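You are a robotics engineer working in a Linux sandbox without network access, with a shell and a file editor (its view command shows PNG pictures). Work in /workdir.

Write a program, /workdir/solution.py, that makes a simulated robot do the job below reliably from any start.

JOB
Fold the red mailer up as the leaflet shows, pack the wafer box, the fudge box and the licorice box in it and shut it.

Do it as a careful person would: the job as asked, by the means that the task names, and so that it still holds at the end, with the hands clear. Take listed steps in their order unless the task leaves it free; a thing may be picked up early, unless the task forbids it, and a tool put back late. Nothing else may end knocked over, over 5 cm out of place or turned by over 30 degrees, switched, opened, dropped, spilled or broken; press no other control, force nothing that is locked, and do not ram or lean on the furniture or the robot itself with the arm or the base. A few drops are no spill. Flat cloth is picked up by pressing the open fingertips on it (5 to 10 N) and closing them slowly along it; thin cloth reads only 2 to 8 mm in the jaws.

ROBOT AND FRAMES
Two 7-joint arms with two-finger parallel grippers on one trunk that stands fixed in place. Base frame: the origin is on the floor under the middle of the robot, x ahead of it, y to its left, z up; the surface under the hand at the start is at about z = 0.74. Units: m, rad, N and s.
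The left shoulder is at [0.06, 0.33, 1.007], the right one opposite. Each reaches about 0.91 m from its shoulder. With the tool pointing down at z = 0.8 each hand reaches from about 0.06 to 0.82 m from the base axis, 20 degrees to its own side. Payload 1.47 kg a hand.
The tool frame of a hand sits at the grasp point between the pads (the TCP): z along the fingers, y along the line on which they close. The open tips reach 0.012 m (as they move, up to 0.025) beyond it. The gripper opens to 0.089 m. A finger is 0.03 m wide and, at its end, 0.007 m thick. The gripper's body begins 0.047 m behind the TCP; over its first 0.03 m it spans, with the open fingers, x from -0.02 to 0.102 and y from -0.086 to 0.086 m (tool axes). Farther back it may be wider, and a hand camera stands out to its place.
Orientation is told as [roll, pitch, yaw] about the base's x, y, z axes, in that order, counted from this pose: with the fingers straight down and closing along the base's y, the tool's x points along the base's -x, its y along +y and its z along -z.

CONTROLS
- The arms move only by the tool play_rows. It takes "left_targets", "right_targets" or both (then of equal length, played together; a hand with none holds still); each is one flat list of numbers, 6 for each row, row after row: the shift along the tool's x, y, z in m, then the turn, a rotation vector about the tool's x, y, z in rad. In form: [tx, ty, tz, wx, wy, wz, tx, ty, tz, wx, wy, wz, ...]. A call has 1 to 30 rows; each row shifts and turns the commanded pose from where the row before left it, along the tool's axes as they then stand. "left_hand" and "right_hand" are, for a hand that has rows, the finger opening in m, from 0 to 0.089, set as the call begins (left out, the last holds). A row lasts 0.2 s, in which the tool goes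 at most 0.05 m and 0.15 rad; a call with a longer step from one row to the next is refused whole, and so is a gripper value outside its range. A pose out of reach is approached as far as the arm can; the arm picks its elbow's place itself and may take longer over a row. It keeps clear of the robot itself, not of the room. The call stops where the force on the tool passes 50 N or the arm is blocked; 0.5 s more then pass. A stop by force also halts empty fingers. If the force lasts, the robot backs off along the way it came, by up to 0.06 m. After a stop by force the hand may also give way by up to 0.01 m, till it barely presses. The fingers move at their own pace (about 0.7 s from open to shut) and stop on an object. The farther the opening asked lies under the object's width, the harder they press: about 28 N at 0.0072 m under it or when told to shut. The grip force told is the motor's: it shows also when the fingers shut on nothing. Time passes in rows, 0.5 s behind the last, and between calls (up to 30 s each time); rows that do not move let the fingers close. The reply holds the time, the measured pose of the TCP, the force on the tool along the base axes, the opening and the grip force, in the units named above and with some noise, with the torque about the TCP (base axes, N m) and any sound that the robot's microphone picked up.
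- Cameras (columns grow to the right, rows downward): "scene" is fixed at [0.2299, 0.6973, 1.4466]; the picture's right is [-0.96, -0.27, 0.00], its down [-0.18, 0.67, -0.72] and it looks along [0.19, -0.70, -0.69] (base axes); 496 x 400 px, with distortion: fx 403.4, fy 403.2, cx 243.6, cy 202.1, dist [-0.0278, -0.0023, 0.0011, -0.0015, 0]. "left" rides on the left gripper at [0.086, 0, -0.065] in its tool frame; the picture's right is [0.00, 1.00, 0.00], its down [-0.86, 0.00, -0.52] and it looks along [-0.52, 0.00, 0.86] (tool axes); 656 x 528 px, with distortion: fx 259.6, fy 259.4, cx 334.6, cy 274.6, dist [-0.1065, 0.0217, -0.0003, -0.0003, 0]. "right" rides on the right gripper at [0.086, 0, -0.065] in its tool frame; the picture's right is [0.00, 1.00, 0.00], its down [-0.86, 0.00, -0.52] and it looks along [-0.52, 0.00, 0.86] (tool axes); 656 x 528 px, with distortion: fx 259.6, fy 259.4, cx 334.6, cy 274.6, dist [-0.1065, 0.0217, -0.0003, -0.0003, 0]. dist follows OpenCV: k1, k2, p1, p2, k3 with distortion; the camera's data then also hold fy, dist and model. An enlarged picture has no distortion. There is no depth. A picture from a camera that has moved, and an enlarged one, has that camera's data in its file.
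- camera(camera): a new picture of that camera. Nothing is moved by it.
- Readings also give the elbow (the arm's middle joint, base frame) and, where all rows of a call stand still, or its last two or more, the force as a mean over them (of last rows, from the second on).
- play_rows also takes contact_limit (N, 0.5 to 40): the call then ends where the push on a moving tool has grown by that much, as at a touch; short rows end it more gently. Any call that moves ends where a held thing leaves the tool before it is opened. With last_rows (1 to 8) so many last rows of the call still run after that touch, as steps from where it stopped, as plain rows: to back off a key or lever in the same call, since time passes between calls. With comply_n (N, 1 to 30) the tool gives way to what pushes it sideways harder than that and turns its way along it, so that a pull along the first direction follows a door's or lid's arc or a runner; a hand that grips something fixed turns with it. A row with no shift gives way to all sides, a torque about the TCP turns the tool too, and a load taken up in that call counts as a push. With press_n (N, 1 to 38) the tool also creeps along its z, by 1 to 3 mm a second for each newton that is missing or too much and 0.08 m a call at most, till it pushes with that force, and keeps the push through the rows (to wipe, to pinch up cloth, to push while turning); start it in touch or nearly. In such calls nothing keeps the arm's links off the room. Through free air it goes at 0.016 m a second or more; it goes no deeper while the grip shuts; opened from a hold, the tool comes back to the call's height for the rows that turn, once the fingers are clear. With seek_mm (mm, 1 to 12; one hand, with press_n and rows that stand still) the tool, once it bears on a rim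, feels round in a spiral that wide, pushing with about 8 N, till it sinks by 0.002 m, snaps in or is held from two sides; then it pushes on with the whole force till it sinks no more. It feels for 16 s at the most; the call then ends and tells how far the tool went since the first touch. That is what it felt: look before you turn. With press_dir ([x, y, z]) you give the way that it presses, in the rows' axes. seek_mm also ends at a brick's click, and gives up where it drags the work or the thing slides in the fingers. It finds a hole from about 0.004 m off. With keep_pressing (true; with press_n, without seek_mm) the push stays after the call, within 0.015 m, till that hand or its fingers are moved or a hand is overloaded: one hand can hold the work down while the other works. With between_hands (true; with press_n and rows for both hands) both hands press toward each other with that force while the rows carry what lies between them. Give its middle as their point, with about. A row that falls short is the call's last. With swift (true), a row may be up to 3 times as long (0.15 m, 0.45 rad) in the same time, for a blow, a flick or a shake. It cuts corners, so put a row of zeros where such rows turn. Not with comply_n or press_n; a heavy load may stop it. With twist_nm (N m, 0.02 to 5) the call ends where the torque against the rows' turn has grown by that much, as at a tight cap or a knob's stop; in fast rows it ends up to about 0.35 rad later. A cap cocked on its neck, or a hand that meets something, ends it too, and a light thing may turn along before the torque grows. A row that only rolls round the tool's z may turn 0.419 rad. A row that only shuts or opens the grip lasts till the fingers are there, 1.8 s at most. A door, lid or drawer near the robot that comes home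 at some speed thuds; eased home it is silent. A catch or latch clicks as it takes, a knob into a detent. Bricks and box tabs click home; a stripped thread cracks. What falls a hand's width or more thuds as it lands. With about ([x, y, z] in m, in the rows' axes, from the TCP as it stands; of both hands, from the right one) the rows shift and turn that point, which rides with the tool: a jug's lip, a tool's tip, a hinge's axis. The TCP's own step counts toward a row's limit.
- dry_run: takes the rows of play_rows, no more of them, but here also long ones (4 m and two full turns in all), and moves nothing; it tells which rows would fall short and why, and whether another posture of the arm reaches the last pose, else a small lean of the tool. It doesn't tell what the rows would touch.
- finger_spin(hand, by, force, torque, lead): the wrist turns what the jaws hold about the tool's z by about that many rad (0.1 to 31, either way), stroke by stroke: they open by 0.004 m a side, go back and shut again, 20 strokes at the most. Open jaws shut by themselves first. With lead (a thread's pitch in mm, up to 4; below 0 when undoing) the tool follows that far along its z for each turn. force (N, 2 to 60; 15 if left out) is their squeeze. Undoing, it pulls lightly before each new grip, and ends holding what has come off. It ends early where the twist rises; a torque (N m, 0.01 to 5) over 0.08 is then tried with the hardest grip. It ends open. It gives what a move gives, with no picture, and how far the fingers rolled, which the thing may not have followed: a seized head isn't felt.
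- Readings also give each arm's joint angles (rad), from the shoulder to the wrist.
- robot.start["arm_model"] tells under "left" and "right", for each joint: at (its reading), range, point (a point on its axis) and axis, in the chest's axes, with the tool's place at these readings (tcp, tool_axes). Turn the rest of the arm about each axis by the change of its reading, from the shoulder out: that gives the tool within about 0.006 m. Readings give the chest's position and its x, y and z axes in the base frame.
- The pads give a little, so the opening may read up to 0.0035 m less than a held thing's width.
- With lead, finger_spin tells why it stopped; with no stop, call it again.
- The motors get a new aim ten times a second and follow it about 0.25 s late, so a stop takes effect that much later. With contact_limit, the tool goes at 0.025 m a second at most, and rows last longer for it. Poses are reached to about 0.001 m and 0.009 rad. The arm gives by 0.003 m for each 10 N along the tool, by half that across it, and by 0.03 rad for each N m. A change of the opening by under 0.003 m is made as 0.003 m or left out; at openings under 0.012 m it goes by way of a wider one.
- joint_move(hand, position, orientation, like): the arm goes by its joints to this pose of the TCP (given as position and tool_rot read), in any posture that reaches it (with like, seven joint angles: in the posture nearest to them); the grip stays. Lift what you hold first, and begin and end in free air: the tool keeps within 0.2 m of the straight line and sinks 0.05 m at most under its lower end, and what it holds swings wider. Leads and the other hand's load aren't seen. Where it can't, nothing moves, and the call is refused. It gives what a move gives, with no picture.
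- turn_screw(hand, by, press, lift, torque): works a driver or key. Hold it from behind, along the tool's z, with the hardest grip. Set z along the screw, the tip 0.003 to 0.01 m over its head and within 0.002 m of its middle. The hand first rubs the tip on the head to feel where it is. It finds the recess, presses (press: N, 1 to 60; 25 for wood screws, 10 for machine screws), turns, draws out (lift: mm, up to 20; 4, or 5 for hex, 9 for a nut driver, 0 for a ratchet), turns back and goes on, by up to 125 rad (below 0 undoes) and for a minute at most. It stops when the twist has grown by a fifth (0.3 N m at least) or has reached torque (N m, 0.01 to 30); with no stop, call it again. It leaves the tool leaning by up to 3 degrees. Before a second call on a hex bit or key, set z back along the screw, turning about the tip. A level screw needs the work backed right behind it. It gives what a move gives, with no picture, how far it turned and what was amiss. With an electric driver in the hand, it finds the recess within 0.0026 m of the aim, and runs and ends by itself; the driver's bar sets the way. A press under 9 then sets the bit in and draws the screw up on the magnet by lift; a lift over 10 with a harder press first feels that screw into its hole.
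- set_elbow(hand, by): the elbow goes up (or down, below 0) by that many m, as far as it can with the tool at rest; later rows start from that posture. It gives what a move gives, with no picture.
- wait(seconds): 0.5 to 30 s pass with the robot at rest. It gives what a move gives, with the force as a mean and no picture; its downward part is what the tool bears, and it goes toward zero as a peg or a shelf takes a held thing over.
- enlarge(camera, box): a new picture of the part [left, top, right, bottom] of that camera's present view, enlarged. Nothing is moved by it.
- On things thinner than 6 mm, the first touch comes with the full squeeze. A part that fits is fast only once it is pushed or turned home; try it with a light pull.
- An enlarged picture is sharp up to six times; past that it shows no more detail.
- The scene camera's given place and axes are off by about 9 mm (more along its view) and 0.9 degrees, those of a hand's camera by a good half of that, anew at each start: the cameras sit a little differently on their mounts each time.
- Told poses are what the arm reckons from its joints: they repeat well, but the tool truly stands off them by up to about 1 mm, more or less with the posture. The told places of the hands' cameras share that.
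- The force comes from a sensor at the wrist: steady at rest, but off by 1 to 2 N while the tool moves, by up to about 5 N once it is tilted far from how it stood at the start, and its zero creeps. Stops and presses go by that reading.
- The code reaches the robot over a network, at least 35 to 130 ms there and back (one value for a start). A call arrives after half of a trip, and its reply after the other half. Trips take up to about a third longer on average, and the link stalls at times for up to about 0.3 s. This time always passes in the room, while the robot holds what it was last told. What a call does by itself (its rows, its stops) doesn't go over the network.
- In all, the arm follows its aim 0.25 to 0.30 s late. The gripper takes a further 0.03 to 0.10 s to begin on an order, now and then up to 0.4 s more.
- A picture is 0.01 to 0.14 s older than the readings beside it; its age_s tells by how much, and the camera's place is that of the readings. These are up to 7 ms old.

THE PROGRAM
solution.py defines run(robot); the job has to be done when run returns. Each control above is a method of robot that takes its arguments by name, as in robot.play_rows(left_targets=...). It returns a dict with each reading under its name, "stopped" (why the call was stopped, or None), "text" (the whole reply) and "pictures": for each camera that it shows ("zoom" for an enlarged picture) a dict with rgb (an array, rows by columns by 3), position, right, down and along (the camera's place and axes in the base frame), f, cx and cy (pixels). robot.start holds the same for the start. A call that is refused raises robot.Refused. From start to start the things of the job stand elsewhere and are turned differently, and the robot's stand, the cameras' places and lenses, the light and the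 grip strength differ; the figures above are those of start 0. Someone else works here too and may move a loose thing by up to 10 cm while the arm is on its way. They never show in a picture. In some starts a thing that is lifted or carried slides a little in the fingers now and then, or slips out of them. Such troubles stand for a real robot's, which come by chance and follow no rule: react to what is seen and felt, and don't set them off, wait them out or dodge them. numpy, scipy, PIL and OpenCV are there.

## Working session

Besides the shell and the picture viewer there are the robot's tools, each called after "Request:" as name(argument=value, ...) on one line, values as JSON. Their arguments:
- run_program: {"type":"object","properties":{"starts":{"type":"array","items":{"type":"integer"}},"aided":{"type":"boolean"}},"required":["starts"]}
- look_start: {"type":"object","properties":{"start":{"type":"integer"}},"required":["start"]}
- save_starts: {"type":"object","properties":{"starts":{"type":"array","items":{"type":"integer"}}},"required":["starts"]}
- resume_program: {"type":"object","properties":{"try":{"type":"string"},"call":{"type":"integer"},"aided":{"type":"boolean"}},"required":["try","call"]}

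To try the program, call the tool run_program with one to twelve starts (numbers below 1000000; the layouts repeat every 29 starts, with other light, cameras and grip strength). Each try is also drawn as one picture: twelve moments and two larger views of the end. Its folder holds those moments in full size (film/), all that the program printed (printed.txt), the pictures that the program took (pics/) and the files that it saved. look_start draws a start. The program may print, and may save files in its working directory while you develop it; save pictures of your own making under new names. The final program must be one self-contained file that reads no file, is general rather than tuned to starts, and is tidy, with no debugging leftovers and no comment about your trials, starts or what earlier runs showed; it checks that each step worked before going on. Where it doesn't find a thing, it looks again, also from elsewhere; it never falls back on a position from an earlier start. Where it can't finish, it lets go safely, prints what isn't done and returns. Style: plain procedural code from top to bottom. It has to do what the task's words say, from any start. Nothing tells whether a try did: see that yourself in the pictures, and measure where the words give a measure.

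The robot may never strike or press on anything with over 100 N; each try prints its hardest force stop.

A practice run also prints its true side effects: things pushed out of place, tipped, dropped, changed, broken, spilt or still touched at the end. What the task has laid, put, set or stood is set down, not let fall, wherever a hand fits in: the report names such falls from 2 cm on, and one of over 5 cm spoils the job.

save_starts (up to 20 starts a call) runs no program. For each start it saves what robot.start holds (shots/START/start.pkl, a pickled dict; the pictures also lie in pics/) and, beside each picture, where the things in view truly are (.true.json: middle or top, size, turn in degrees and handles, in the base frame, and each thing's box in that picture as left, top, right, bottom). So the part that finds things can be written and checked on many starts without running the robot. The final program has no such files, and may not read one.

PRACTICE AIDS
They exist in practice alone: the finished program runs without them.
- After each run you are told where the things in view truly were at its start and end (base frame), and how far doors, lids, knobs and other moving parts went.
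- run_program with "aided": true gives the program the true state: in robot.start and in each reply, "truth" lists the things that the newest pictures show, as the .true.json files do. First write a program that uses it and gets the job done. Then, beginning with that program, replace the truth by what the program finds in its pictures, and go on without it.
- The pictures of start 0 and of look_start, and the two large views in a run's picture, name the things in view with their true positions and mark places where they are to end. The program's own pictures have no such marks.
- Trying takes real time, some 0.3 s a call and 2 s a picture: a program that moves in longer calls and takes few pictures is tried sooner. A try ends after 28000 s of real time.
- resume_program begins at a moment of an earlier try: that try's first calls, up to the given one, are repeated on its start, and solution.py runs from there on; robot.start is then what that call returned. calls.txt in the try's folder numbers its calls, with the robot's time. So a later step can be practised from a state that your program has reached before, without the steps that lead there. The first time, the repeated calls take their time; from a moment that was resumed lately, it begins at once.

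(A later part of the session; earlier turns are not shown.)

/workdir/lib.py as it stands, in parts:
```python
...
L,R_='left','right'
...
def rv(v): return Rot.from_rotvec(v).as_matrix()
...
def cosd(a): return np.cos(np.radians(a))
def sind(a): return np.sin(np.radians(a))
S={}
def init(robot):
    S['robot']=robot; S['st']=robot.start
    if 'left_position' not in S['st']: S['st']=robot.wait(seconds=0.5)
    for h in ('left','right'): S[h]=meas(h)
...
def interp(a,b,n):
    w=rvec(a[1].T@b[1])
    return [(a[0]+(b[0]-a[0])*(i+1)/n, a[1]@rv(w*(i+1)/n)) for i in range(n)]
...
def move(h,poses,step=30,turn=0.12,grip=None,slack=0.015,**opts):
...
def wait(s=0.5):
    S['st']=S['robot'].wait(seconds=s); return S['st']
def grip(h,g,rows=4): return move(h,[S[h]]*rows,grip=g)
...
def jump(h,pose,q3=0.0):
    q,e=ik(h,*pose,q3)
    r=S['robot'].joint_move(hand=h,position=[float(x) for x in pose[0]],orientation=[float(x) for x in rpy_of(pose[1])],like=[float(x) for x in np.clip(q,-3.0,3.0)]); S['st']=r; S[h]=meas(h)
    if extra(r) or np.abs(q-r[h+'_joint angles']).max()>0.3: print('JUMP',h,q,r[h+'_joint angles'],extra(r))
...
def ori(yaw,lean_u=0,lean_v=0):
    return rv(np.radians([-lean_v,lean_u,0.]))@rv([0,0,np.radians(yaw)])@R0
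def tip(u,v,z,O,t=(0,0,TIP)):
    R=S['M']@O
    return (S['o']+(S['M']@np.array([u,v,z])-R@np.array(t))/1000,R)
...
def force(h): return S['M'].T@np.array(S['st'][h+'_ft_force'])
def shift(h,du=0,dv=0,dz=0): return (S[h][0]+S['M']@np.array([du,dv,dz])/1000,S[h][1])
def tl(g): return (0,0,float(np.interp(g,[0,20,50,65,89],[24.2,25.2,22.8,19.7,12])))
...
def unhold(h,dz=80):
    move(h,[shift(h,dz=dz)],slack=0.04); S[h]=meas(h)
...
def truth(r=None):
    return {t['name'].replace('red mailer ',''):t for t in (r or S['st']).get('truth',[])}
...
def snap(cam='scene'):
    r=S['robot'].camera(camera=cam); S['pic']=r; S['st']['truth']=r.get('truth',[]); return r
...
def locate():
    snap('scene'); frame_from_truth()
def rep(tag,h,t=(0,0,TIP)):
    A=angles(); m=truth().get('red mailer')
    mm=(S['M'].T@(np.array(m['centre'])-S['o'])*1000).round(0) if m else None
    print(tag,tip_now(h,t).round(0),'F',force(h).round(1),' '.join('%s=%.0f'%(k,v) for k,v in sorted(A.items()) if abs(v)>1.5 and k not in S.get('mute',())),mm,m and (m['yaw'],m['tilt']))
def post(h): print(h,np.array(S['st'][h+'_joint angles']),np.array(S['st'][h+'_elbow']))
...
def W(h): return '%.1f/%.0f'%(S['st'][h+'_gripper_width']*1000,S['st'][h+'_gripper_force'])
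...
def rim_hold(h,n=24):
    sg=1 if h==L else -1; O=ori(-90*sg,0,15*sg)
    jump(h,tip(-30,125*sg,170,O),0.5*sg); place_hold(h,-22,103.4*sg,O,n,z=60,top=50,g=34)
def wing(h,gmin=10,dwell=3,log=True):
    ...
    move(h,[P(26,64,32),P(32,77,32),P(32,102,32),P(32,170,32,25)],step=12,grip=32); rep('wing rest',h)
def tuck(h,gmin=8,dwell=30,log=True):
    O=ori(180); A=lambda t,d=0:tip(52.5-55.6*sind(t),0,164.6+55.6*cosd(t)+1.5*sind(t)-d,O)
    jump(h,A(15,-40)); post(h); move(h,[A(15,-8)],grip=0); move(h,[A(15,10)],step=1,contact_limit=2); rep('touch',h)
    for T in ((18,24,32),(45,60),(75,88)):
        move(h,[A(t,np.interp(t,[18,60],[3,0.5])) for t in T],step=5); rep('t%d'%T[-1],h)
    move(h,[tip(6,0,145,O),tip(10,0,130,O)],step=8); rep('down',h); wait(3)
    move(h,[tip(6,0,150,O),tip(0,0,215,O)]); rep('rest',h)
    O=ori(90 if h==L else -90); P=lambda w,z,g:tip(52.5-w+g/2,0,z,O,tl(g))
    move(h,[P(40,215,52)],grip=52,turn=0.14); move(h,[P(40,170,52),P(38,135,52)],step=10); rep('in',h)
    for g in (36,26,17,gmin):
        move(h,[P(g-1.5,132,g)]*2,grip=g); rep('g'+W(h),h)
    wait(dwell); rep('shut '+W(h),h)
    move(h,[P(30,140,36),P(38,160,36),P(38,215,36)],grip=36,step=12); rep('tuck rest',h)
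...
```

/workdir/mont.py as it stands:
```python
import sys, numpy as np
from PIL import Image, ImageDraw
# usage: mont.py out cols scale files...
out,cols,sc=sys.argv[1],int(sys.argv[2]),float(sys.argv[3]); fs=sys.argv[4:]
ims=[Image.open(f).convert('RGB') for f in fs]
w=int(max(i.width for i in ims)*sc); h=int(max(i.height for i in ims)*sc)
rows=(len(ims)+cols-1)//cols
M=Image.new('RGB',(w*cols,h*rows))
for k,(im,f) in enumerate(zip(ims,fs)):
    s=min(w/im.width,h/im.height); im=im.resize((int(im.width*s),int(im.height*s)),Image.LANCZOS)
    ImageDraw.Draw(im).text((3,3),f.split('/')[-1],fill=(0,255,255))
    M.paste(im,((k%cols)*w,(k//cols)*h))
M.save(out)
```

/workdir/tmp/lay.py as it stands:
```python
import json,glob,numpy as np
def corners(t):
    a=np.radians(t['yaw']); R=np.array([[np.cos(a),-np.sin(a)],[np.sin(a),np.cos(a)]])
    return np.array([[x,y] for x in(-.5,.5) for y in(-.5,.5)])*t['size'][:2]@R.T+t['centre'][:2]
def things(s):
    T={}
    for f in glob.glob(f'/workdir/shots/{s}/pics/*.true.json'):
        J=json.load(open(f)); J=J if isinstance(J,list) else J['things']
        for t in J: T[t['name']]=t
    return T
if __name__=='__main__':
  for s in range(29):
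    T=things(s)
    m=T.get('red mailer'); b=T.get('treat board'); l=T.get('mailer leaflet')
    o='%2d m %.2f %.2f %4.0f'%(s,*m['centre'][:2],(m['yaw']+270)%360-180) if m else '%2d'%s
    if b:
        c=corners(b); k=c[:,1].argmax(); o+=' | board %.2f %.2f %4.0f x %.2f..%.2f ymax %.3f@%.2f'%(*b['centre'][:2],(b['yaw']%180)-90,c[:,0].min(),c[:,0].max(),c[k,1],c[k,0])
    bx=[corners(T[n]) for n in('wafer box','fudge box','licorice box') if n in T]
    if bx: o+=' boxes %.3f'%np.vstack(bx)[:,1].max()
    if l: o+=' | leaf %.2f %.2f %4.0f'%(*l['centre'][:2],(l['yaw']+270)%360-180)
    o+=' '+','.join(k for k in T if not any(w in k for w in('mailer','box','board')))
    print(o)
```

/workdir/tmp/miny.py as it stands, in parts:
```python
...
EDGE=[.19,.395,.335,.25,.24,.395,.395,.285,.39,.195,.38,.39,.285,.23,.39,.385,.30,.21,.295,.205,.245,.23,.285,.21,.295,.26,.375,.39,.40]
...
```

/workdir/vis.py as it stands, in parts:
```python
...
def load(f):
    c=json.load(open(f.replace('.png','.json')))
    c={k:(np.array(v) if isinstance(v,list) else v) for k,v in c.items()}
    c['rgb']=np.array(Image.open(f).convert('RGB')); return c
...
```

```bash
cd /workdir
python - <<'EOF'
s=open('lib.py').read()
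i=s.index('def tuck(')
s=s[:i]+'''def tuck(h,log=True):
    O=ori(180); A=lambda t,d=0:tip(52.5-55.6*sind(t),0,164.6+55.6*cosd(t)+1.5*sind(t)-d,O)
    jump(h,A(15,-40)); post(h); move(h,[A(15,-8)],grip=0); move(h,[A(15,10)],step=1,contact_limit=2); rep('touch',h)
    move(h,[A(t,np.interp(t,[18,60],[3,0.5])) for t in (18,24,32,45,60,75,88,100)],step=5); rep('down',h)
    move(h,[A(80,-4),A(50,-6),A(40,-20)]); rep('rest',h)
def shut(h,log=True,tau=116):
    sg=1 if h==L else -1; v=15*sg; yaw=-90*sg
    def P(lam,lean,g,s=None,dz=0):
        a=np.array([sind(lam),-cosd(lam)]); n=np.array([cosd(lam),sind(lam)]); e=g*np.array([cosd(lean),sind(lean)])
        if s is None:
            m=np.array([cosd(lam+tau),sind(lam+tau)]); s=(1.5+m@(e-1.5*n))/(m@a)
        c=np.array([51.5,64.6])-(100-s)*a+1.5*n-e/2
        return tip(c[0],v,c[1]+dz,ori(yaw,-lean,0),tl(g)),s
    Q=lambda *a,**k:P(*a,**k)[0]
    jump(h,Q(-3,0,48,dz=90),0.3*sg); post(h)
    move(h,[Q(-3,0,48,dz=60)],grip=48); move(h,[Q(-3,0,48,dz=20),Q(-2,0,48)],step=8); rep('in',h)
    for A in ((0,10),(20,32),(45,55),(60,),(64,),(68,)):
        move(h,[Q(l,max(0,l-32),42) for l in A],step=6,grip=42)
        if log: rep('lam%d'%A[-1],h)
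    s=P(68,36,42)[1]; print(s)
    for g,A in ((42,((70,18,s),(72,0,s))),(58,((74,0,36),(76,0,34),(78,0,32))),(58,((84,0,30),))):
        move(h,[Q(l,a,g,s) for l,a,s in A],step=6,grip=g)
        if log: rep('lam%d'%A[-1][0],h)
    for l in (88,90,92,94,96,98):
        r=move(h,[Q(l,0,58,28)]); rep('lam%d'%l,h)
        if force(h)[2]>12: break
    move(h,[shift(h,dz=60)]); wait(3); snap(); rep('up',h)
'''
open('lib.py','w').write(s)
EOF
cat > e1.py <<'EOF'
def run(robot):
    init(robot); locate(); S['mute']=('Rbe','Rfe','Lbe','Lfe','front','back','Router','Rinner','Rtop','Louter','Linner','Ltop')
    rim_hold(R_); locate(); move(L,[shift(L,dz=120)],grip=0)
    tuck(L); move(L,[shift(L,dv=150,dz=20)]); wing(L,log=False)
    unhold(R_,60); move(R_,[shift(R_,dv=-100,dz=40)]); move(L,[shift(L,dv=40,dz=40)])
    rim_hold(L); locate()
    wing(R_,log=False); move(R_,[shift(R_,dv=-20,dz=100)]); shut(R_); post(R_); snap(R_)
    unhold(L,60); wait(10); snap(); rep('end',L)
EOF
cat lib.py e1.py > solution.py
```

```text
(no output)
```

Request:
resume_program(try="070_start4", call=217, aided=true)

```text
start 4: the program ran to its end; ended at 576 s after 70 calls; force stops 0; side effects: none; picture: runs/073_start4/film.png
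truly, at the start (base frame, m): red mailer middle [0.41, 0.077, 0.741], turned -91.0 degrees; wafer box middle [0.384, -0.244, 0.758], turned 83.0 degrees; red mailer inside top [0.414, 0.077, 0.743], turned -91.0 degrees; fudge box middle [0.469, -0.247, 0.759], turned 88.0 degrees; licorice box middle [0.554, -0.25, 0.758], turned 93.0 degrees; red mailer back wall middle [0.493, 0.075, 0.741], turned to -0.0 degrees (shut 90.0, open 0.0); treat board middle [0.469, -0.247, 0.744], turned 88.0 degrees; red mailer left back ear middle [0.495, 0.187, 0.741], turned to 0.0 degrees (shut 90.0, open 0.0); red mailer left outer wall middle [0.413, 0.202, 0.741], turned to -0.0 degrees (shut 90.0, open 0.0); red mailer lid middle [0.575, 0.073, 0.741], turned to -0.0 degrees (shut 90.0, open 0.0); red mailer front wall middle [0.328, 0.079, 0.741], turned to 0.0 degrees (shut 90.0, open 0.0); red mailer right back ear middle [0.489, -0.038, 0.741], turned to 0.0 degrees (shut 90.0, open 0.0); red mailer right outer wall middle [0.407, -0.048, 0.741], turned to -0.0 degrees (shut 90.0, open 0.0); red mailer left wall top middle [0.414, 0.237, 0.741], turned to -0.0 degrees (shut 90.0, open 0.0); red mailer left lid wing middle [0.577, 0.178, 0.741], turned to 0.0 degrees (shut 90.0, open 0.0); red mailer left front ear middle [0.331, 0.191, 0.741], turned to -0.0 degrees (shut 90.0, open 0.0)
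truly, at the end (base frame, m): red mailer middle [0.43, 0.129, 0.741], turned -94.0 degrees; red mailer inside top [0.434, 0.129, 0.743], turned -94.0 degrees; fudge box middle [0.469, -0.247, 0.759], turned 88.0 degrees; licorice box middle [0.554, -0.25, 0.758], turned 93.0 degrees; red mailer left wall top middle [0.436, 0.219, 0.805], turned to 89.2 degrees (shut 90.0, open 0.0); red mailer lid middle [0.43, 0.129, 0.802], turned to 91.4 degrees (shut 90.0, open 0.0); red mailer front wall middle [0.378, 0.132, 0.773], turned to 89.3 degrees (shut 90.0, open 0.0); red mailer tuck flap middle [0.381, 0.132, 0.772], turned to 88.1 degrees (shut 90.0, open 0.0); red mailer left lid wing middle [0.437, 0.209, 0.779], turned to 93.5 degrees (shut 90.0, open 0.0); red mailer right wall top middle [0.424, 0.039, 0.804], turned to 91.1 degrees (shut 90.0, open 0.0); red mailer left outer wall middle [0.436, 0.222, 0.773], turned to 89.6 degrees (shut 90.0, open 0.0); red mailer left inner wall middle [0.435, 0.215, 0.774], turned to 90.1 degrees (shut 90.0, open 0.0); red mailer right lid wing middle [0.427, 0.048, 0.779], turned to 93.3 degrees (shut 90.0, open 0.0); red mailer right front ear middle [0.395, 0.041, 0.772], turned to 89.4 degrees (shut 90.0, open 0.0); red mailer right inner wall middle [0.425, 0.043, 0.774], turned to 88.2 degrees (shut 90.0, open 0.0); red mailer right outer wall middle [0.424, 0.036, 0.773], turned to 89.6 degrees (shut 90.0, open 0.0)
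truly, parts that move: red mailer back wall turns from 90 (shut) to 0 (open) degrees: -0 at the start, -0 to 91.2 on the way, 91.2 at the end; red mailer left back ear turns from 90 (shut) to 0 (open) degrees: 0 at the start, 0 to 90 on the way, 89.5 at the end; red mailer left outer wall turns from 90 (shut) to 0 (open) degrees: -0 at the start, -0 to 90.4 on the way, 89.6 at the end; red mailer lid turns from 90 (shut) to 0 (open) degrees: -0 at the start, -1 to 91.5 on the way, 91.4 at the end; red mailer front wall turns from 90 (shut) to 0 (open) degrees: 0 at the start, 0 to 89.5 on the way, 89.3 at the end; red mailer right back ear turns from 90 (shut) to 0 (open) degrees: 0 at the start, 0 to 90.4 on the way, 89.5 at the end; red mailer right outer wall turns from 90 (shut) to 0 (open) degrees: -0 at the start, -0 to 90.4 on the way, 89.6 at the end; red mailer left wall top turns from 90 (shut) to 0 (open) degrees: -0 at the start, -0 to 89.2 on the way, 89.2 at the end
1.97  0.01  1.25  0.4 ] [0.09 0.32 1.3 ]
touch [ 38.   0. 220.] F [-0.9  0.5  0. ] tuck=16 [0. 0. 1.] (-93.0, 0)
down [ -1.  -0. 157.] F [-1.5  0.2  3. ] tuck=103 [0. 0. 1.] (-93.0, 0)
rest [ 17.   0. 228.] F [-0.6  0.2  0.2] tuck=51 [0. 0. 1.] (-93.0, 0)
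left [-0.43  0.5   0.02  1.84  0.92  1.55 -2.44] [0.23 0.41 1.24]
shut 10.7/1 [ 47.  63. 119.] F [0.3 2.8 0.1] Lw=163 tuck=51 [1. 1. 2.] (-93.0, 0)
wing rest [ 36. 176. 143.] F [0.2 0.9 0.3] Lw=94 [1. 1. 1.] (-93.0, 0)
frame 0.429 0.129 -3.1
right [ 0.64  0.32 -0.53  2.2   1.51  1.23 -2.41] [ 0.18 -0.27  1.27]
shut 9.2/2 [ 47. -63. 120.] F [ 3.6 -2.2 -1.8] Lw=94 Rw=162 [1. 0. 4.] (-93.0, 2)
wing rest [  37. -176.  144.] F [ 2.6 -0.2 -1.8] Lw=94 Rw=93 [1. 0. 2.] (-93.0, 0)
right [ 1.07  0.45 -0.32  1.37  0.14  1.34  2.37] [ 0.16 -0.19  1.25]
in [ 32. -15. 146.] F [-0.8  0.1  3.7] Lw=94 Rw=93 lid=6 tuck=112 [1. 0. 1.] (-93.0, 0)
lam10 [ 19. -15. 139.] F [-0.1  0.3  3.6] Lw=94 Rw=93 lid=11 tuck=114 [1. 0. 1.] (-93.0, 0)
lam32 [  0. -15. 122.] F [0.7 0.3 6. ] Lw=94 Rw=93 lid=26 tuck=114 [1. 0. 1.] (-93.0, 0)
lam55 [-18. -15.  94.] F [0.7 1.3 1.1] Lw=94 Rw=93 lid=51 tuck=115 [1. 0. 1.] (-93.0, 0)
lam60 [-20. -15.  88.] F [0.2 0.1 1.5] Lw=94 Rw=93 lid=56 tuck=115 [1. 0. 1.] (-93.0, 0)
lam64 [-22. -15.  82.] F [-0.5  1.2  0.6] Lw=94 Rw=93 lid=61 tuck=115 [1. 0. 1.] (-93.0, 0)
lam68 [-23. -15.  77.] F [-0.9  0.9  0. ] Lw=94 Rw=93 lid=65 tuck=114 [1. 0. 1.] (-93.0, 0)
37.228176417235446
lam72 [-28. -15.  85.] F [ 1.2 -0.4  3. ] Lw=94 Rw=93 lid=69 tuck=104 [1. 0. 1.] (-93.0, 0)
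lam78 [-42. -14.  78.] F [ 2.4 -0.1  2. ] Lw=94 Rw=93 lid=75 tuck=102 [1. 0. 1.] (-94.0, 0)
lam84 [-47. -14.  70.] F [ 1.4 -0.1  1.7] Lw=94 Rw=93 lid=83 tuck=96 [1. 0. 1.] (-94.0, 0)
lam88 [-48. -14.  67.] F [2.1 0.3 3. ] Lw=94 Rw=93 lid=86 tuck=94 [1. 0. 1.] (-94.0, 0)
lam90 [-48. -14.  64.] F [1.7 0.1 2.8] Lw=94 Rw=93 lid=88 tuck=92 [1. 0. 1.] (-94.0, 0)
lam92 [-48. -14.  61.] F [1.  0.1 2.5] Lw=94 Rw=93 lid=91 tuck=89 [1. 0. 1.] (-94.0, 0)
lam94 [-49. -14.  60.] F [ 0.6 -0.5  4.2] Lw=94 lid=91 tuck=88 [1. 0. 1.] (-94.0, 0)
lam96 [-47. -14.  59.] F [ 1.4 -1.6  7.7] Lw=94 lid=92 tuck=88 [1. 0. 1.] (-94.0, 0)
lam98 [-46. -14.  58.] F [ 2.5 -1.5  9.2] Lw=94 Rw=93 lid=92 tuck=88 [1. 0. 1.] (-94.0, 0)
up [-49. -15. 112.] F [-0.   0.3 -0.1] Lw=94 Rw=93 lid=91 tuck=88 [1. 0. 2.] (-94.0, 0)
right [ 1.42  0.41 -0.53  1.84  0.24  0.95  2.41] [ 0.11 -0.18  1.26]
end [-21. 106. 122.] F [-0.7  0.8 -0.1] Lw=94 Rw=93 lid=91 tuck=88 [1. 0. 1.] (-94.0, 0)
```

```bash
cd /workdir
python mont.py tmp/m.png 2 1.3 $(ls runs/073_start4/pics/*.png | tail -2); python - <<'EOF'
import json
for s in (0,4,17):
    T=json.load(open('/workdir/shots/%d/pics/000_scene.true.json'%s))
    T=T if isinstance(T,list) else T.get('things',T)
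    for t in T:
        if 'mailer' not in t['name'] or 'inside' in t['name']: print(s,t)
EOF
```

```text
0 {'name': 'wafer box', 'centre': [0.402, -0.331, 0.758], 'size': [0.095, 0.044, 0.018], 'yaw': 144.0, 'tilt': 0, 'foot_top_z': [0.749, 0.767], 'box': [266, 117, 299, 140]}
0 {'name': 'red mailer inside', 'top': [0.322, 0.139, 0.743], 'size': [0.142, 0.076], 'yaw': -92.0}
0 {'name': 'fudge box', 'centre': [0.445, -0.258, 0.759], 'size': [0.07, 0.044, 0.02], 'yaw': 149.0, 'tilt': 0, 'foot_top_z': [0.749, 0.769], 'box': [249, 129, 276, 150]}
0 {'name': 'licorice box', 'centre': [0.489, -0.185, 0.758], 'size': [0.06, 0.04, 0.018], 'yaw': 154.0, 'tilt': 0, 'foot_top_z': [0.749, 0.767], 'box': [229, 142, 254, 161]}
0 {'name': 'treat board', 'centre': [0.445, -0.258, 0.744], 'size': [0.13, 0.27, 0.009], 'yaw': 149.0, 'tilt': 0, 'foot_top_z': [0.74, 0.749], 'box': [214, 118, 307, 174]}
4 {'name': 'wafer box', 'centre': [0.384, -0.244, 0.758], 'size': [0.095, 0.044, 0.018], 'yaw': 83.0, 'tilt': 0, 'foot_top_z': [0.749, 0.767], 'box': [290, 95, 317, 129]}
4 {'name': 'red mailer inside', 'top': [0.414, 0.077, 0.743], 'size': [0.142, 0.076], 'yaw': -91.0}
4 {'name': 'fudge box', 'centre': [0.469, -0.247, 0.759], 'size': [0.07, 0.044, 0.02], 'yaw': 88.0, 'tilt': 0, 'foot_top_z': [0.749, 0.769], 'box': [264, 94, 282, 119]}
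4 {'name': 'licorice box', 'centre': [0.554, -0.25, 0.758], 'size': [0.06, 0.04, 0.018], 'yaw': 93.0, 'tilt': 0, 'foot_top_z': [0.749, 0.767]}
4 {'name': 'treat board', 'centre': [0.469, -0.247, 0.744], 'size': [0.13, 0.27, 0.009], 'yaw': 88.0, 'tilt': 0, 'foot_top_z': [0.74, 0.749], 'box': [213, 86, 327, 137]}
17 {'name': 'wafer box', 'centre': [0.51, -0.071, 0.758], 'size': [0.095, 0.044, 0.018], 'yaw': -42.0, 'tilt': 0, 'foot_top_z': [0.749, 0.767], 'box': [192, 154, 223, 180]}
17 {'name': 'red mailer inside', 'top': [0.31, 0.197, 0.743], 'size': [0.142, 0.076], 'yaw': -93.0}
17 {'name': 'fudge box', 'centre': [0.459, -0.139, 0.759], 'size': [0.07, 0.044, 0.02], 'yaw': -37.0, 'tilt': 0, 'foot_top_z': [0.749, 0.769], 'box': [218, 146, 245, 167]}
17 {'name': 'licorice box', 'centre': [0.408, -0.207, 0.758], 'size': [0.06, 0.04, 0.018], 'yaw': -32.0, 'tilt': 0, 'foot_top_z': [0.749, 0.767], 'box': [243, 138, 266, 155]}
17 {'name': 'treat board', 'centre': [0.459, -0.139, 0.744], 'size': [0.13, 0.27, 0.009], 'yaw': -37.0, 'tilt': 0, 'foot_top_z': [0.74, 0.749], 'box': [182, 136, 280, 189]}
```

View /workdir/tmp/m.png

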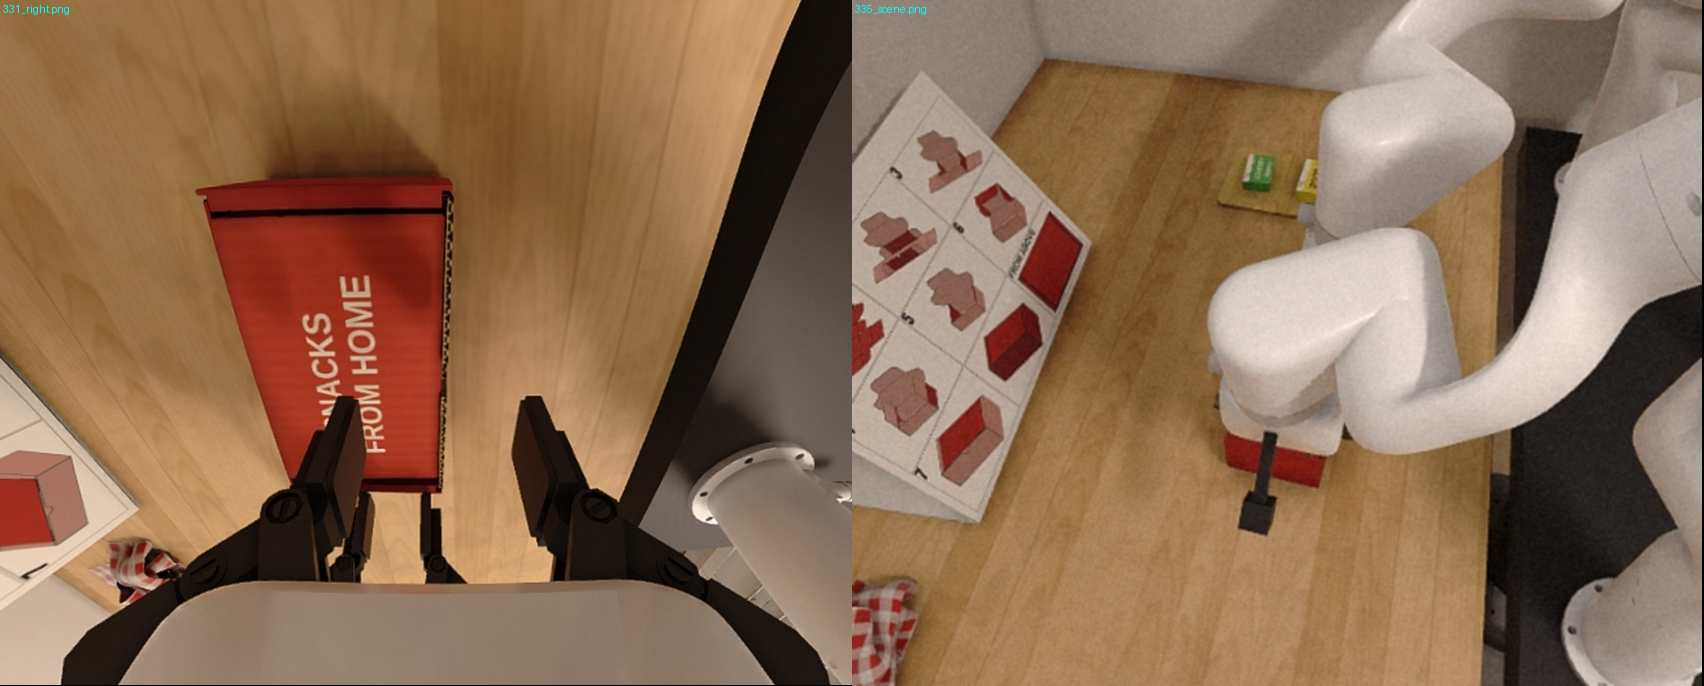

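```bash
cd /workdir && cat >> lib.py <<'EOF'
GOODS={'licorice':(40,18,10,(8,-29),0),'fudge':(44,20,12,(8,29),0),'wafer':(44,18,7,(5,0),90)}
def pack(name,c,yaw):
    h=R_; w,ht,zt,(u,v),ypl=GOODS[name]; t=tl(w)
    p=S['M'].T@(np.array(c)-S['o'])*1000; psi=np.degrees(np.arctan2(S['M'][1,0],S['M'][0,0]))
    az=np.degrees(np.arctan2(c[1]+0.33,c[0]-0.06))
    y=(yaw-psi+180)%180-180
    if ypl==0: y=y if y+psi<az-25 else y-180
    else: y=y+180 if y+180+psi>az+25 else y+360
    O=ori(y)@rv([0,np.radians(-18 if ypl==0 else 0),0]); print(name,y,O[:,2])
    jump(h,tip(p[0],p[1],130,O,t),-0.3); post(h)
    move(h,[tip(p[0],p[1],50,O,t)],grip=w+22); move(h,[tip(p[0],p[1],9+zt,O,t)],step=8)
    grip(h,w-3,6); print(W(h)); move(h,[shift(h,dz=110)]); print(W(h))
    O=ori(ypl,-18 if ypl==0 else -20,0)
    jump(h,tip(u-30,v,125,O,t),-0.3); post(h); move(h,[tip(u-12,v,88,O,t),tip(u,v,60,O,t)],step=15)
    zf=3+zt if ypl==0 else 37
    move(h,[tip(u,v,zf+8,O,t)],step=8); rep('low '+W(h),h,t)
    move(h,[tip(u,v,zf-3,O,t)],step=1,contact_limit=2); rep('down',h,t)
    move(h,[shift(h,dz=1)]*3,grip=w+5); rep('open',h,t)
    move(h,[tip(u-2,v,62,O,t),tip(u-14,v,90,O,t),tip(u-40,v,130,O,t)],step=15); snap(h)
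    T=truth()[name+' box']; print(S['M'].T@(np.array(T['centre'])-S['o'])*1000,T['yaw']-psi,T['tilt'],truth()['red mailer']['centre'])
EOF
cat > e1.py <<'EOF'
def run(robot):
    init(robot); locate(); S['mute']=('Rbe','Rfe','Lbe','Lfe','front','back','Router','Rinner','Rtop','Louter','Linner','Ltop')
    move(L,[shift(L,dv=120,dz=60)]); T=truth()
    for k in GOODS: pack(k,T[k+' box']['centre'],T[k+' box']['yaw'])
    snap()
EOF
cat lib.py e1.py > solution.py
```

```text
(no output)
```

Request:
resume_program(try="070_start4", call=217, aided=true)

```text
start 4: the program ran to its end; ended at 521 s after 40 calls; force stops 0; side effects: none; picture: runs/074_start4/film.png
truly, at the start (base frame, m): red mailer middle [0.41, 0.077, 0.741], turned -91.0 degrees; wafer box middle [0.384, -0.244, 0.758], turned 83.0 degrees; red mailer inside top [0.414, 0.077, 0.743], turned -91.0 degrees; fudge box middle [0.469, -0.247, 0.759], turned 88.0 degrees; licorice box middle [0.554, -0.25, 0.758], turned 93.0 degrees; red mailer back wall middle [0.493, 0.075, 0.741], turned to -0.0 degrees (shut 90.0, open 0.0); treat board middle [0.469, -0.247, 0.744], turned 88.0 degrees; red mailer left back ear middle [0.495, 0.187, 0.741], turned to 0.0 degrees (shut 90.0, open 0.0); red mailer left outer wall middle [0.413, 0.202, 0.741], turned to -0.0 degrees (shut 90.0, open 0.0); red mailer lid middle [0.575, 0.073, 0.741], turned to -0.0 degrees (shut 90.0, open 0.0); red mailer front wall middle [0.328, 0.079, 0.741], turned to 0.0 degrees (shut 90.0, open 0.0); red mailer right back ear middle [0.489, -0.038, 0.741], turned to 0.0 degrees (shut 90.0, open 0.0); red mailer right outer wall middle [0.407, -0.048, 0.741], turned to -0.0 degrees (shut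 90.0, open 0.0); red mailer left wall top middle [0.414, 0.237, 0.741], turned to -0.0 degrees (shut 90.0, open 0.0); red mailer left lid wing middle [0.577, 0.178, 0.741], turned to 0.0 degrees (shut 90.0, open 0.0); red mailer left front ear middle [0.331, 0.191, 0.741], turned to -0.0 degrees (shut 90.0, open 0.0)
truly, at the end (base frame, m): red mailer middle [0.212, 0.234, 0.793], turned -80.0 degrees; wafer box middle [0.439, 0.133, 0.769], turned 88.0 degrees; fudge box middle [0.44, 0.159, 0.75], turned 177.0 degrees; licorice box middle [0.435, 0.102, 0.749], turned 177.0 degrees; red mailer right wall top middle [0.29, 0.157, 0.793], turned to 91.2 degrees (shut 90.0, open 0.0); red mailer right lid wing middle [0.34, 0.151, 0.753], turned to 0.6 degrees (shut 90.0, open 0.0); red mailer right front ear middle [0.258, 0.151, 0.822], turned to 89.4 degrees (shut 90.0, open 0.0); red mailer right outer wall middle [0.26, 0.148, 0.793], turned to 89.6 degrees (shut 90.0, open 0.0); red mailer right inner wall middle [0.259, 0.155, 0.793], turned to 88.2 degrees (shut 90.0, open 0.0); red mailer tuck flap middle [0.394, 0.268, 0.776], turned to 14.9 degrees (shut 90.0, open 0.0); red mailer right back ear middle [0.257, 0.151, 0.764], turned to 89.4 degrees (shut 90.0, open 0.0); red mailer front wall middle [0.242, 0.24, 0.845], turned to 89.5 degrees (shut 90.0, open 0.0); red mailer lid middle [0.321, 0.254, 0.752], turned to 12.6 degrees (shut 90.0, open 0.0); red mailer left wall top middle [0.257, 0.334, 0.793], turned to 89.1 degrees (shut 90.0, open 0.0); red mailer left lid wing middle [0.302, 0.358, 0.753], turned to 0.5 degrees (shut 90.0, open 0.0); red mailer back wall middle [0.243, 0.24, 0.741], turned to 90.0 degrees (shut 90.0, open 0.0)
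truly, parts that move: red mailer back wall turns from 90 (shut) to 0 (open) degrees: -0 at the start, -0 to 90 on the way, 90 at the end; red mailer left back ear turns from 90 (shut) to 0 (open) degrees: 0 at the start, 0 to 89.4 on the way, 89.4 at the end; red mailer left outer wall turns from 90 (shut) to 0 (open) degrees: -0 at the start, -0 to 89.6 on the way, 89.6 at the end; red mailer lid turns from 90 (shut) to 0 (open) degrees: -0 at the start, -0.7 to 12.6 on the way, 12.6 at the end; red mailer front wall turns from 90 (shut) to 0 (open) degrees: 0 at the start, 0 to 89.5 on the way, 89.5 at the end; red mailer right back ear turns from 90 (shut) to 0 (open) degrees: 0 at the start, 0 to 89.4 on the way, 89.4 at the end; red mailer right outer wall turns from 90 (shut) to 0 (open) degrees: -0 at the start, -0 to 89.6 on the way, 89.6 at the end; red mailer left wall top turns from 90 (shut) to 0 (open) degrees: -0 at the start, -0 to 89.2 on the way, 89.1 at the end
] (-94.0, 0)
[  6.44 -28.71   9.  ] 179.86428001167286 0 [0.317, 0.234, 0.741]
fudge -89.13571998832714 [ 0.   -0.31 -0.95]
right [ 0.7   0.01 -0.35  2.25 -0.34  1.02 -0.99] [ 0.11 -0.31  1.3 ]
43.7/4
43.7/5
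right [ 1.29  0.43 -0.28  1.79 -0.23  0.81 -1.91] [ 0.12 -0.17  1.25]
low 43.7/4 [ 8. 28. 23.] F [ 0.1  0.  -1.3] lid=13 tuck=15 [-223.   92.   53.] (-80.0, 90)
down [ 9. 29. 13.] F [ 0.  -0.1 -0.7] lid=13 tuck=15 [-223.   92.   53.] (-80.0, 90)
open [ 9. 29. 13.] F [ 0.2  0.  -0.7] lid=13 tuck=15 [-223.   92.   53.] (-80.0, 90)
[ 8.59 28.46 10.  ] 179.86428001167286 0 [0.212, 0.234, 0.793]
wafer 85.86428001167286 [ 0.  0. -1.]
JUMP right [ 0.56 -0.37 -0.3   2.62 -0.14  0.88  2.06] [0.51, -0.365, -0.241, 2.623, -0.113, 0.88, 2.042] ['the right forearm leant on something, up to 33 N', 'hardest press of base, trunk or arm so far: 33 N']
right [ 0.51 -0.36 -0.24  2.62 -0.11  0.88  2.04] [ 0.02 -0.37  1.3 ]
TEXT the right forearm leant on something, up to 33 N / hardest press of base, trunk or arm so far: 33 N
TEXT hardest press of base, trunk or arm so far: 33 N
TEXT hardest press of base, trunk or arm so far: 33 N
43.3/4
TEXT the right forearm leant on something, up to 42 N / hardest press of base, trunk or arm so far: 41 N
43.3/4
JUMP right [ 1.31  0.33 -0.3   1.93 -0.31  0.74  2.87] [0.522, -0.356, -0.258, 2.62, -0.122, 0.857, 2.063] ['the right forearm leant on something, up to 51 N', 'hardest press of base, trunk or arm so far: 49 N', 'stopped (right hand): the arm was blocked (forearm on something outside); the commanded pose is now the measured one']
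right [ 0.52 -0.36 -0.26  2.62 -0.12  0.86  2.06] [ 0.02 -0.37  1.3 ]
TEXT the right forearm leant on something, up to 29 N / hardest press of base, trunk or arm so far: 49 N / stopped in row 2 (right hand): the arm was blocked; the commanded pose is now the measured one
TEXT the right forearm leant on something, up to 9 N / hardest press of base, trunk or arm so far: 49 N
TEXT hardest press of base, trunk or arm so far: 49 N
low 43.3/4 [ 5.  0. 46.] F [ 0.2  0.1 -1.4] lid=13 tuck=15 [-223.   92.   53.] (-80.0, 90)
TEXT hardest press of base, trunk or arm so far: 49 N
down [ 6.  1. 36.] F [ 0.2  0.3 -0.8] lid=13 tuck=15 [-223.   92.   53.] (-80.0, 90)
TEXT hardest press of base, trunk or arm so far: 49 N
open [ 6.  0. 37.] F [ 0.   0.  -0.8] lid=13 tuck=15 [-223.   92.   53.] (-80.0, 90)
TEXT hardest press of base, trunk or arm so far: 49 N
[ 8.89  2.45 29.  ] 90.86428001167286 2 [0.212, 0.234, 0.793]
```

```bash
cd /workdir && head -14 runs/074_start4/printed.txt | cut -c1-220
```

```text
frame 0.430 0.131 -2.9
licorice -84.13571998832714 [ 0.03 -0.31 -0.95]
right [ 0.52  0.24 -0.24  1.98 -0.29  1.02 -1.17] [ 0.17 -0.28  1.28]
39.6/6
39.6/6
right [ 1.3   0.27 -0.33  2.02 -0.28  0.73 -1.91] [ 0.11 -0.21  1.28]
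low 39.6/6 [  7. -27.  23.] F [ 0.1 -0.3  2. ] tuck=16 [-117.   98.    2.] (-95.0, 0)
down [  7. -27.  23.] F [0.1 0.  0.6] Rw=-2 tuck=16 [-118.   98.    2.] (-94.0, 0)
open [  6. -28.  24.] F [-0.   0.1 -0.7] tuck=16 [-118.   97.    1.] (-94.0, 0)
[  6.44 -28.71   9.  ] 179.86428001167286 0 [0.317, 0.234, 0.741]
fudge -89.13571998832714 [ 0.   -0.31 -0.95]
right [ 0.7   0.01 -0.35  2.25 -0.34  1.02 -0.99] [ 0.11 -0.31  1.3 ]
43.7/4
43.7/5
```

View /workdir/runs/074_start4/film.png

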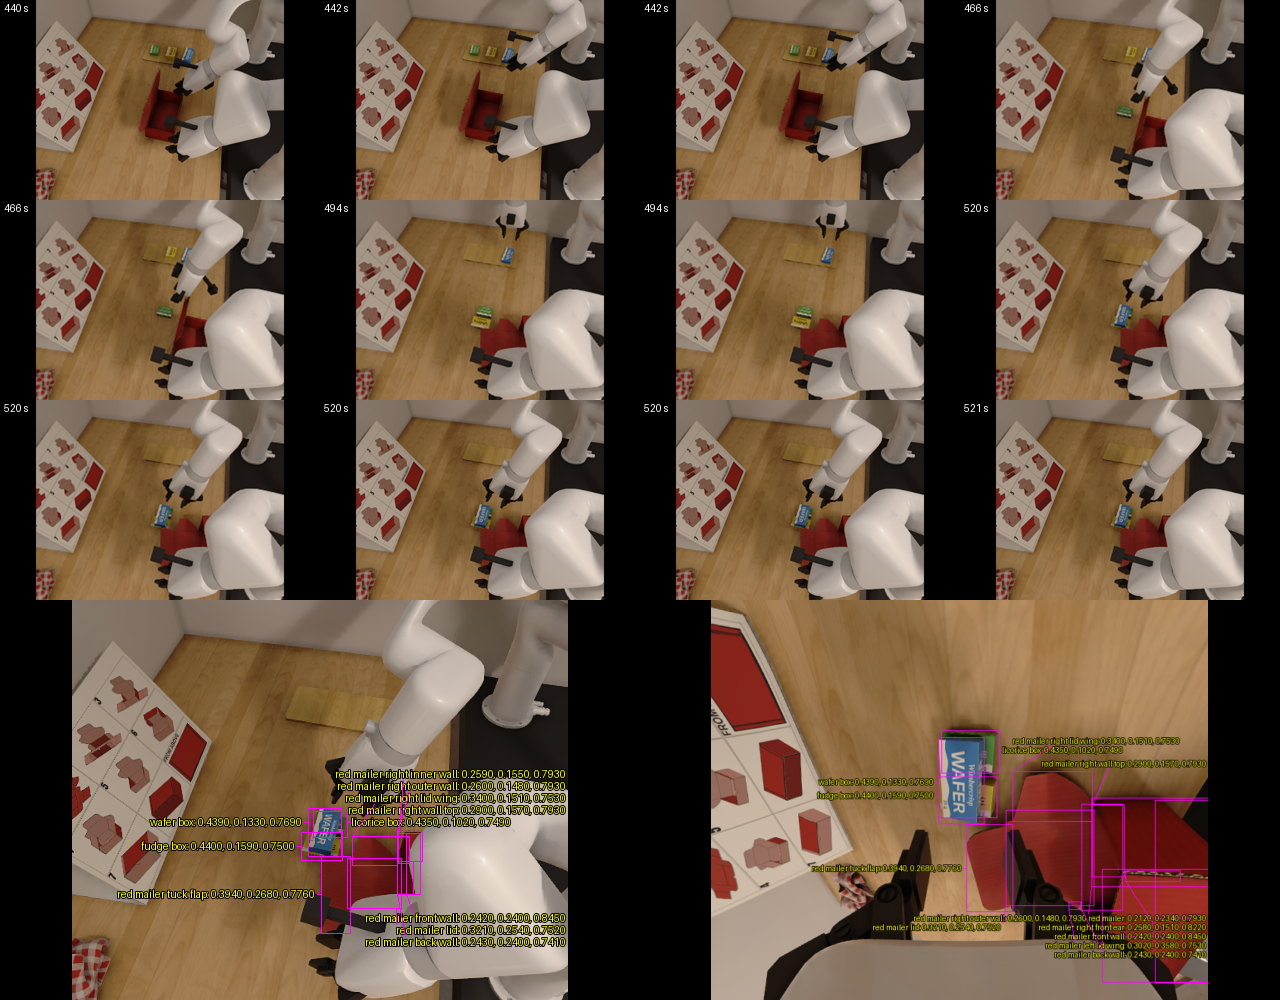

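```bash
cd /workdir
cat tmp/miny.py | head -40; python - <<'EOF'
import json,glob,re,numpy as np
exec(re.search(r'EDGE\s*=\s*[\[{].*?[\]}]',open('/workdir/tmp/miny.py').read(),re.S).group(0))
for s in range(29):
    T={}
    for f in glob.glob('/workdir/shots/%d/pics/*.true.json'%s):
        J=json.load(open(f)); J=J if isinstance(J,list) else J.get('things',J)
        for t in J: T[t['name']]=t
    m=T['red mailer']; b=T.get('treat board',T.get('fudge box'))
    print(s,'edge',EDGE[s],'mailer %.2f %.2f psi %.0f'%(m['centre'][0],m['centre'][1],m['yaw']+90),'board %.2f %.2f %.0f'%(b['centre'][0],b['centre'][1],b['yaw']),' '.join('%s %.2f %.2f'%(k[:3],*T[k]['centre'][:2]) for k in('wafer box','licorice box') if k in T),[k for k in T if 'mailer' not in k and k not in('wafer box','licorice box','fudge box','treat board')])
EOF
```

```text
import sys; sys.path.insert(0,'/workdir/tmp')
from lay import *
import cv2
EDGE=[.19,.395,.335,.25,.24,.395,.395,.285,.39,.195,.38,.39,.285,.23,.39,.385,.30,.21,.295,.205,.245,.23,.285,.21,.295,.26,.375,.39,.40]
out=[]
for s in range(29):
    T=things(s); b=T.get('treat board')
    if b is None:
        n=[T[k] for k in('wafer box','fudge box','licorice box') if k in T]; f=T['fudge box']
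        o=[t for t in n if t is not f][0]; d=np.subtract(o['centre'],f['centre']); b=dict(centre=f['centre'],size=[.13,.27],yaw=np.degrees(np.arctan2(d[1],d[0]))+90)
    c=corners(b)[[0,1,3,2]].astype(np.float32); x0=np.clip(.42,EDGE[s]+.08,EDGE[s]+.16); r=[]
    for psi in (0,10,-10):
      for y0 in np.arange(0,.4,.005):
        a=np.radians(psi); R=np.array([[np.cos(a),-np.sin(a)],[np.sin(a),np.cos(a)]])
        z=(np.array([[-.06,0],[.06,0],[.06,-.275],[-.06,-.275]])@R.T+[x0,y0]).astype(np.float32)
        if cv2.intersectConvexConvex(c,z)[0]<=0: r.append(round(y0,3)); break
    out.append('%d:(%.2f) %s'%(s,x0,' '.join('%.2f'%v for v in r)))
print(' | '.join(out))
0 edge 0.19 mailer 0.32 0.14 psi -2 board 0.45 -0.26 149 waf 0.40 -0.33 lic 0.49 -0.18 []
1 edge 0.395 mailer 0.56 0.11 psi 51 board 0.61 -0.33 -129 waf 0.67 -0.38 lic 0.54 -0.27 []
2 edge 0.335 mailer 0.53 0.06 psi 53 board 0.56 -0.26 -167 waf 0.58 -0.34 lic 0.54 -0.18 []
3 edge 0.25 mailer 0.41 0.02 psi -34 board 0.41 -0.35 -60 waf 0.49 -0.31 lic 0.34 -0.39 []
4 edge 0.24 mailer 0.41 0.08 psi -1 board 0.47 -0.25 88 waf 0.38 -0.24 lic 0.55 -0.25 []
5 edge 0.395 mailer 0.54 0.15 psi -26 board 0.69 -0.25 -138 waf 0.74 -0.31 lic 0.63 -0.18 []
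6 edge 0.395 mailer 0.56 0.14 psi -4 board 0.73 -0.22 -124 waf 0.80 -0.27 lic 0.66 -0.17 []
7 edge 0.285 mailer 0.47 0.11 psi 30 board 0.54 -0.28 50 waf 0.47 -0.22 lic 0.60 -0.33 []
8 edge 0.39 mailer 0.56 0.19 psi 16 board 0.57 -0.20 71 waf 0.49 -0.17 lic 0.65 -0.23 []
9 edge 0.195 mailer 0.35 0.17 psi 29 board 0.40 -0.18 75 waf 0.32 -0.16 lic 0.48 -0.20 []
10 edge 0.38 mailer 0.55 0.11 psi -37 board 0.57 -0.25 -133 waf 0.63 -0.31 lic 0.51 -0.19 []
11 edge 0.39 mailer 0.50 0.15 psi 4 board 0.58 -0.25 70 waf 0.50 -0.23 lic 0.66 -0.28 []
12 edge 0.285 mailer 0.51 0.03 psi 64 board 0.58 -0.33 171 waf 0.57 -0.41 lic 0.59 -0.24 []
13 edge 0.23 mailer 0.44 0.14 psi -35 board 0.45 -0.22 134 waf 0.39 -0.28 lic 0.51 -0.16 []
14 edge 0.39 mailer 0.58 0.09 psi 30 board 0.60 -0.24 -166 waf 0.62 -0.33 lic 0.58 -0.16 []
15 edge 0.385 mailer 0.50 0.18 psi 6 board 0.62 -0.24 -75 waf 0.71 -0.22 lic 0.54 -0.26 []
16 edge 0.3 mailer 0.47 0.16 psi 11 board 0.49 -0.16 74 waf 0.41 -0.13 lic 0.57 -0.18 []
17 edge 0.21 mailer 0.31 0.20 psi -3 board 0.46 -0.14 -37 waf 0.51 -0.07 lic 0.41 -0.21 []
18 edge 0.295 mailer 0.45 0.17 psi 38 board 0.47 -0.18 111 waf 0.40 -0.21 lic 0.56 -0.15 []
19 edge 0.205 mailer 0.35 0.15 psi -20 board 0.48 -0.16 -96 waf 0.57 -0.17 lic 0.40 -0.15 []
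20 edge 0.245 mailer 0.39 0.15 psi 13 board 0.38 -0.30 150 waf 0.33 -0.38 lic 0.42 -0.23 []
21 edge 0.23 mailer 0.36 0.22 psi 7 board 0.47 -0.20 135 waf 0.41 -0.26 lic 0.53 -0.14 []
22 edge 0.285 mailer 0.45 0.10 psi 21 board 0.48 -0.31 145 waf 0.43 -0.38 lic 0.53 -0.24 []
23 edge 0.21 mailer 0.37 0.17 psi -27 board 0.51 -0.19 96 waf 0.42 -0.20 lic 0.59 -0.18 []
24 edge 0.295 mailer 0.43 0.15 psi -28 board 0.53 -0.16 -68 waf 0.61 -0.13 lic 0.45 -0.19 []
25 edge 0.26 mailer 0.46 0.17 psi -47 board 0.47 -0.22 -116 waf 0.55 -0.25 lic 0.40 -0.18 []
26 edge 0.375 mailer 0.56 0.04 psi -35 board 0.56 -0.30 -148 waf 0.60 -0.37 lic 0.51 -0.23 []
27 edge 0.39 mailer 0.52 0.15 psi -3 board 0.61 -0.24 -101 waf 0.69 -0.25 lic 0.53 -0.22 []
28 edge 0.4 mailer 0.60 0.13 psi 57 board 0.56 -0.21 -60 waf 0.63 -0.17 lic 0.48 -0.25 []
```

```bash
cd /workdir && python - <<'EOF'
import pickle,numpy as np
for s in (0,1,5,17):
    d=pickle.load(open('shots/%d/start.pkl'%s,'rb'))
    if s==0: print(d.keys()); print(d['arm_model']); print({k:v for k,v in d['pictures']['left'].items() if k!='rgb'})
    print(s,d['chest position'],d['left_position'],d['right_position'],d['left_joint angles'],d['right_joint angles'])
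P=np.array([pickle.load(open('shots/%d/start.pkl'%s,'rb'))['chest position'] for s in range(29)]); print(P.min(0),P.max(0))
EOF
python mont.py tmp/m.png 6 0.66 $(for s in $(seq 0 28); do echo shots/$s/pics/000_scene.png; done)
```

```text
dict_keys(['stopped', 'text', 't', 'left_position', 'left_tool_rot', 'left_ft_force', 'left_wrist_torque', 'left_gripper_width', 'left_gripper_force', 'left_joint angles', 'left_elbow', 'right_position', 'right_tool_rot', 'right_ft_force', 'right_wrist_torque', 'right_gripper_width', 'right_gripper_force', 'right_joint angles', 'right_elbow', 'chest position', 'chest axes', 'pictures', 'arm_model'])
{'left': {'at': [0.47927, -0.09303, 0.04276, 1.93836, 0.00314, 1.2973, -2.62061], 'range': [[-3.05433, 3.05433], [-2.02458, 2.05949], [-3.05433, 3.05433], [-0.05236, 3.15905], [-3.05433, 3.05433], [-1.65806, 3.10669], [-3.05433, 3.05433]], 'point': [[0.06, 0.33, 0.0], [0.06, 0.33, 0.0], [0.0359, 0.3425, 0.2917], [0.0812, 0.3165, 0.2966], [0.3852, 0.1418, 0.2783], [0.3852, 0.1418, 0.2783], [0.4511, 0.1041, 0.1812]], 'axis': [[0.0, 0.0, -1.0], [0.4611, 0.8874, 0.0], [0.0824, -0.0428, -0.9957], [0.4984, 0.8669, 0.004], [-0.835, 0.4788, 0.2712], [0.4977, 0.8674, 0.0009], [0.0005, -0.0013, 1.0]], 'slides': [False, False, False, False, False, False, False], 'tcp': [0.451, 0.1043, 0.0314], 'tool_axes': [[-1.0, -0.0001, 0.0005], [-0.0001, 1.0, 0.0013], [-0.0005, 0.0013, -1.0]]}, 'right': {'at': [0.35465, -0.38258, -0.03473, 2.21831, -0.01169, 1.30341, -2.81696], 'range': [[-3.05433, 3.05433], [-2.02458, 2.05949], [-3.05433, 3.05433], [-0.05236, 3.15905], [-3.05433, 3.05433], [-1.65806, 3.10669], [-3.05433, 3.05433]], 'point': [[0.06, -0.33, 0.0], [0.06, -0.33, 0.0], [-0.0426, -0.368, 0.2718], [0.0037, -0.3528, 0.2914], [0.3364, -0.2415, 0.2764], [0.3364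, -0.2415, 0.2764], [0.4086, -0.2169, 0.1796]], 'axis': [[0.0, 0.0, 1.0], [-0.3473, 0.9378, 0.0], [-0.3501, -0.1296, 0.9277], [-0.3168, 0.9484, 0.013], [0.9143, 0.309, -0.2621], [-0.3197, 0.9475, 0.0017], [0.0015, 0.0023, -1.0]], 'slides': [False, False, False, False, False, False, False], 'tcp': [0.4088, -0.2166, 0.0298], 'tool_axes': [[-1.0, -0.0008, -0.0015], [-0.0008, 1.0, 0.0023], [0.0015, 0.0023, -1.0]]}}
{'position': array([0.3638, 0.1035, 1.104 ]), 'right': array([-2.0e-04,  1.0e+00,  1.1e-03]), 'down': array([ 8.563e-01, -4.000e-04,  5.166e-01]), 'along': array([ 0.5166,  0.001 , -0.8563]), 'f': 259.6, 'cx': 334.6, 'cy': 274.6, 'fy': 259.4, 'dist': array([-0.1065,  0.0217, -0.0003, -0.0003,  0.    ]), 'model': 'radial', 'age_s': 0.023}
0 [0.0001, -0.0001, 1.007] [0.451, 0.1043, 1.0384] [0.4087, -0.2168, 1.0369] [0.48, -0.093, 0.042, 1.939, 0.003, 1.297, -2.62] [0.354, -0.382, -0.035, 2.218, -0.012, 1.304, -2.817]
1 [0.0, -0.0001, 1.0072] [0.3833, 0.0804, 1.0542] [0.3887, -0.2513, 1.0835] [0.693, -0.239, -0.031, 2.04, -0.009, 1.342, -2.475] [1.038, -0.599, -0.576, 2.143, -0.312, 1.522, -2.578]
5 [0.0001, -0.0002, 1.0071] [0.4443, 0.1294, 1.0518] [0.3964, -0.2373, 1.0816] [0.998, -0.176, -0.473, 1.965, -0.082, 1.335, -2.59] [0.347, -0.436, -0.061, 2.133, -0.026, 1.445, -2.848]
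17 [0.0, -0.0, 1.0072] [0.423, 0.1871, 1.0142] [0.5133, -0.2315, 0.9952] [0.674, -0.305, -0.265, 2.204, -0.082, 1.232, -2.693] [0.148, -0.037, 0.065, 2.0, 0.002, 1.178, -2.93]
[-2.0000e-04 -2.0000e-04  1.0067e+00] [2.0000e-04 3.0000e-04 1.0072e+00]
```

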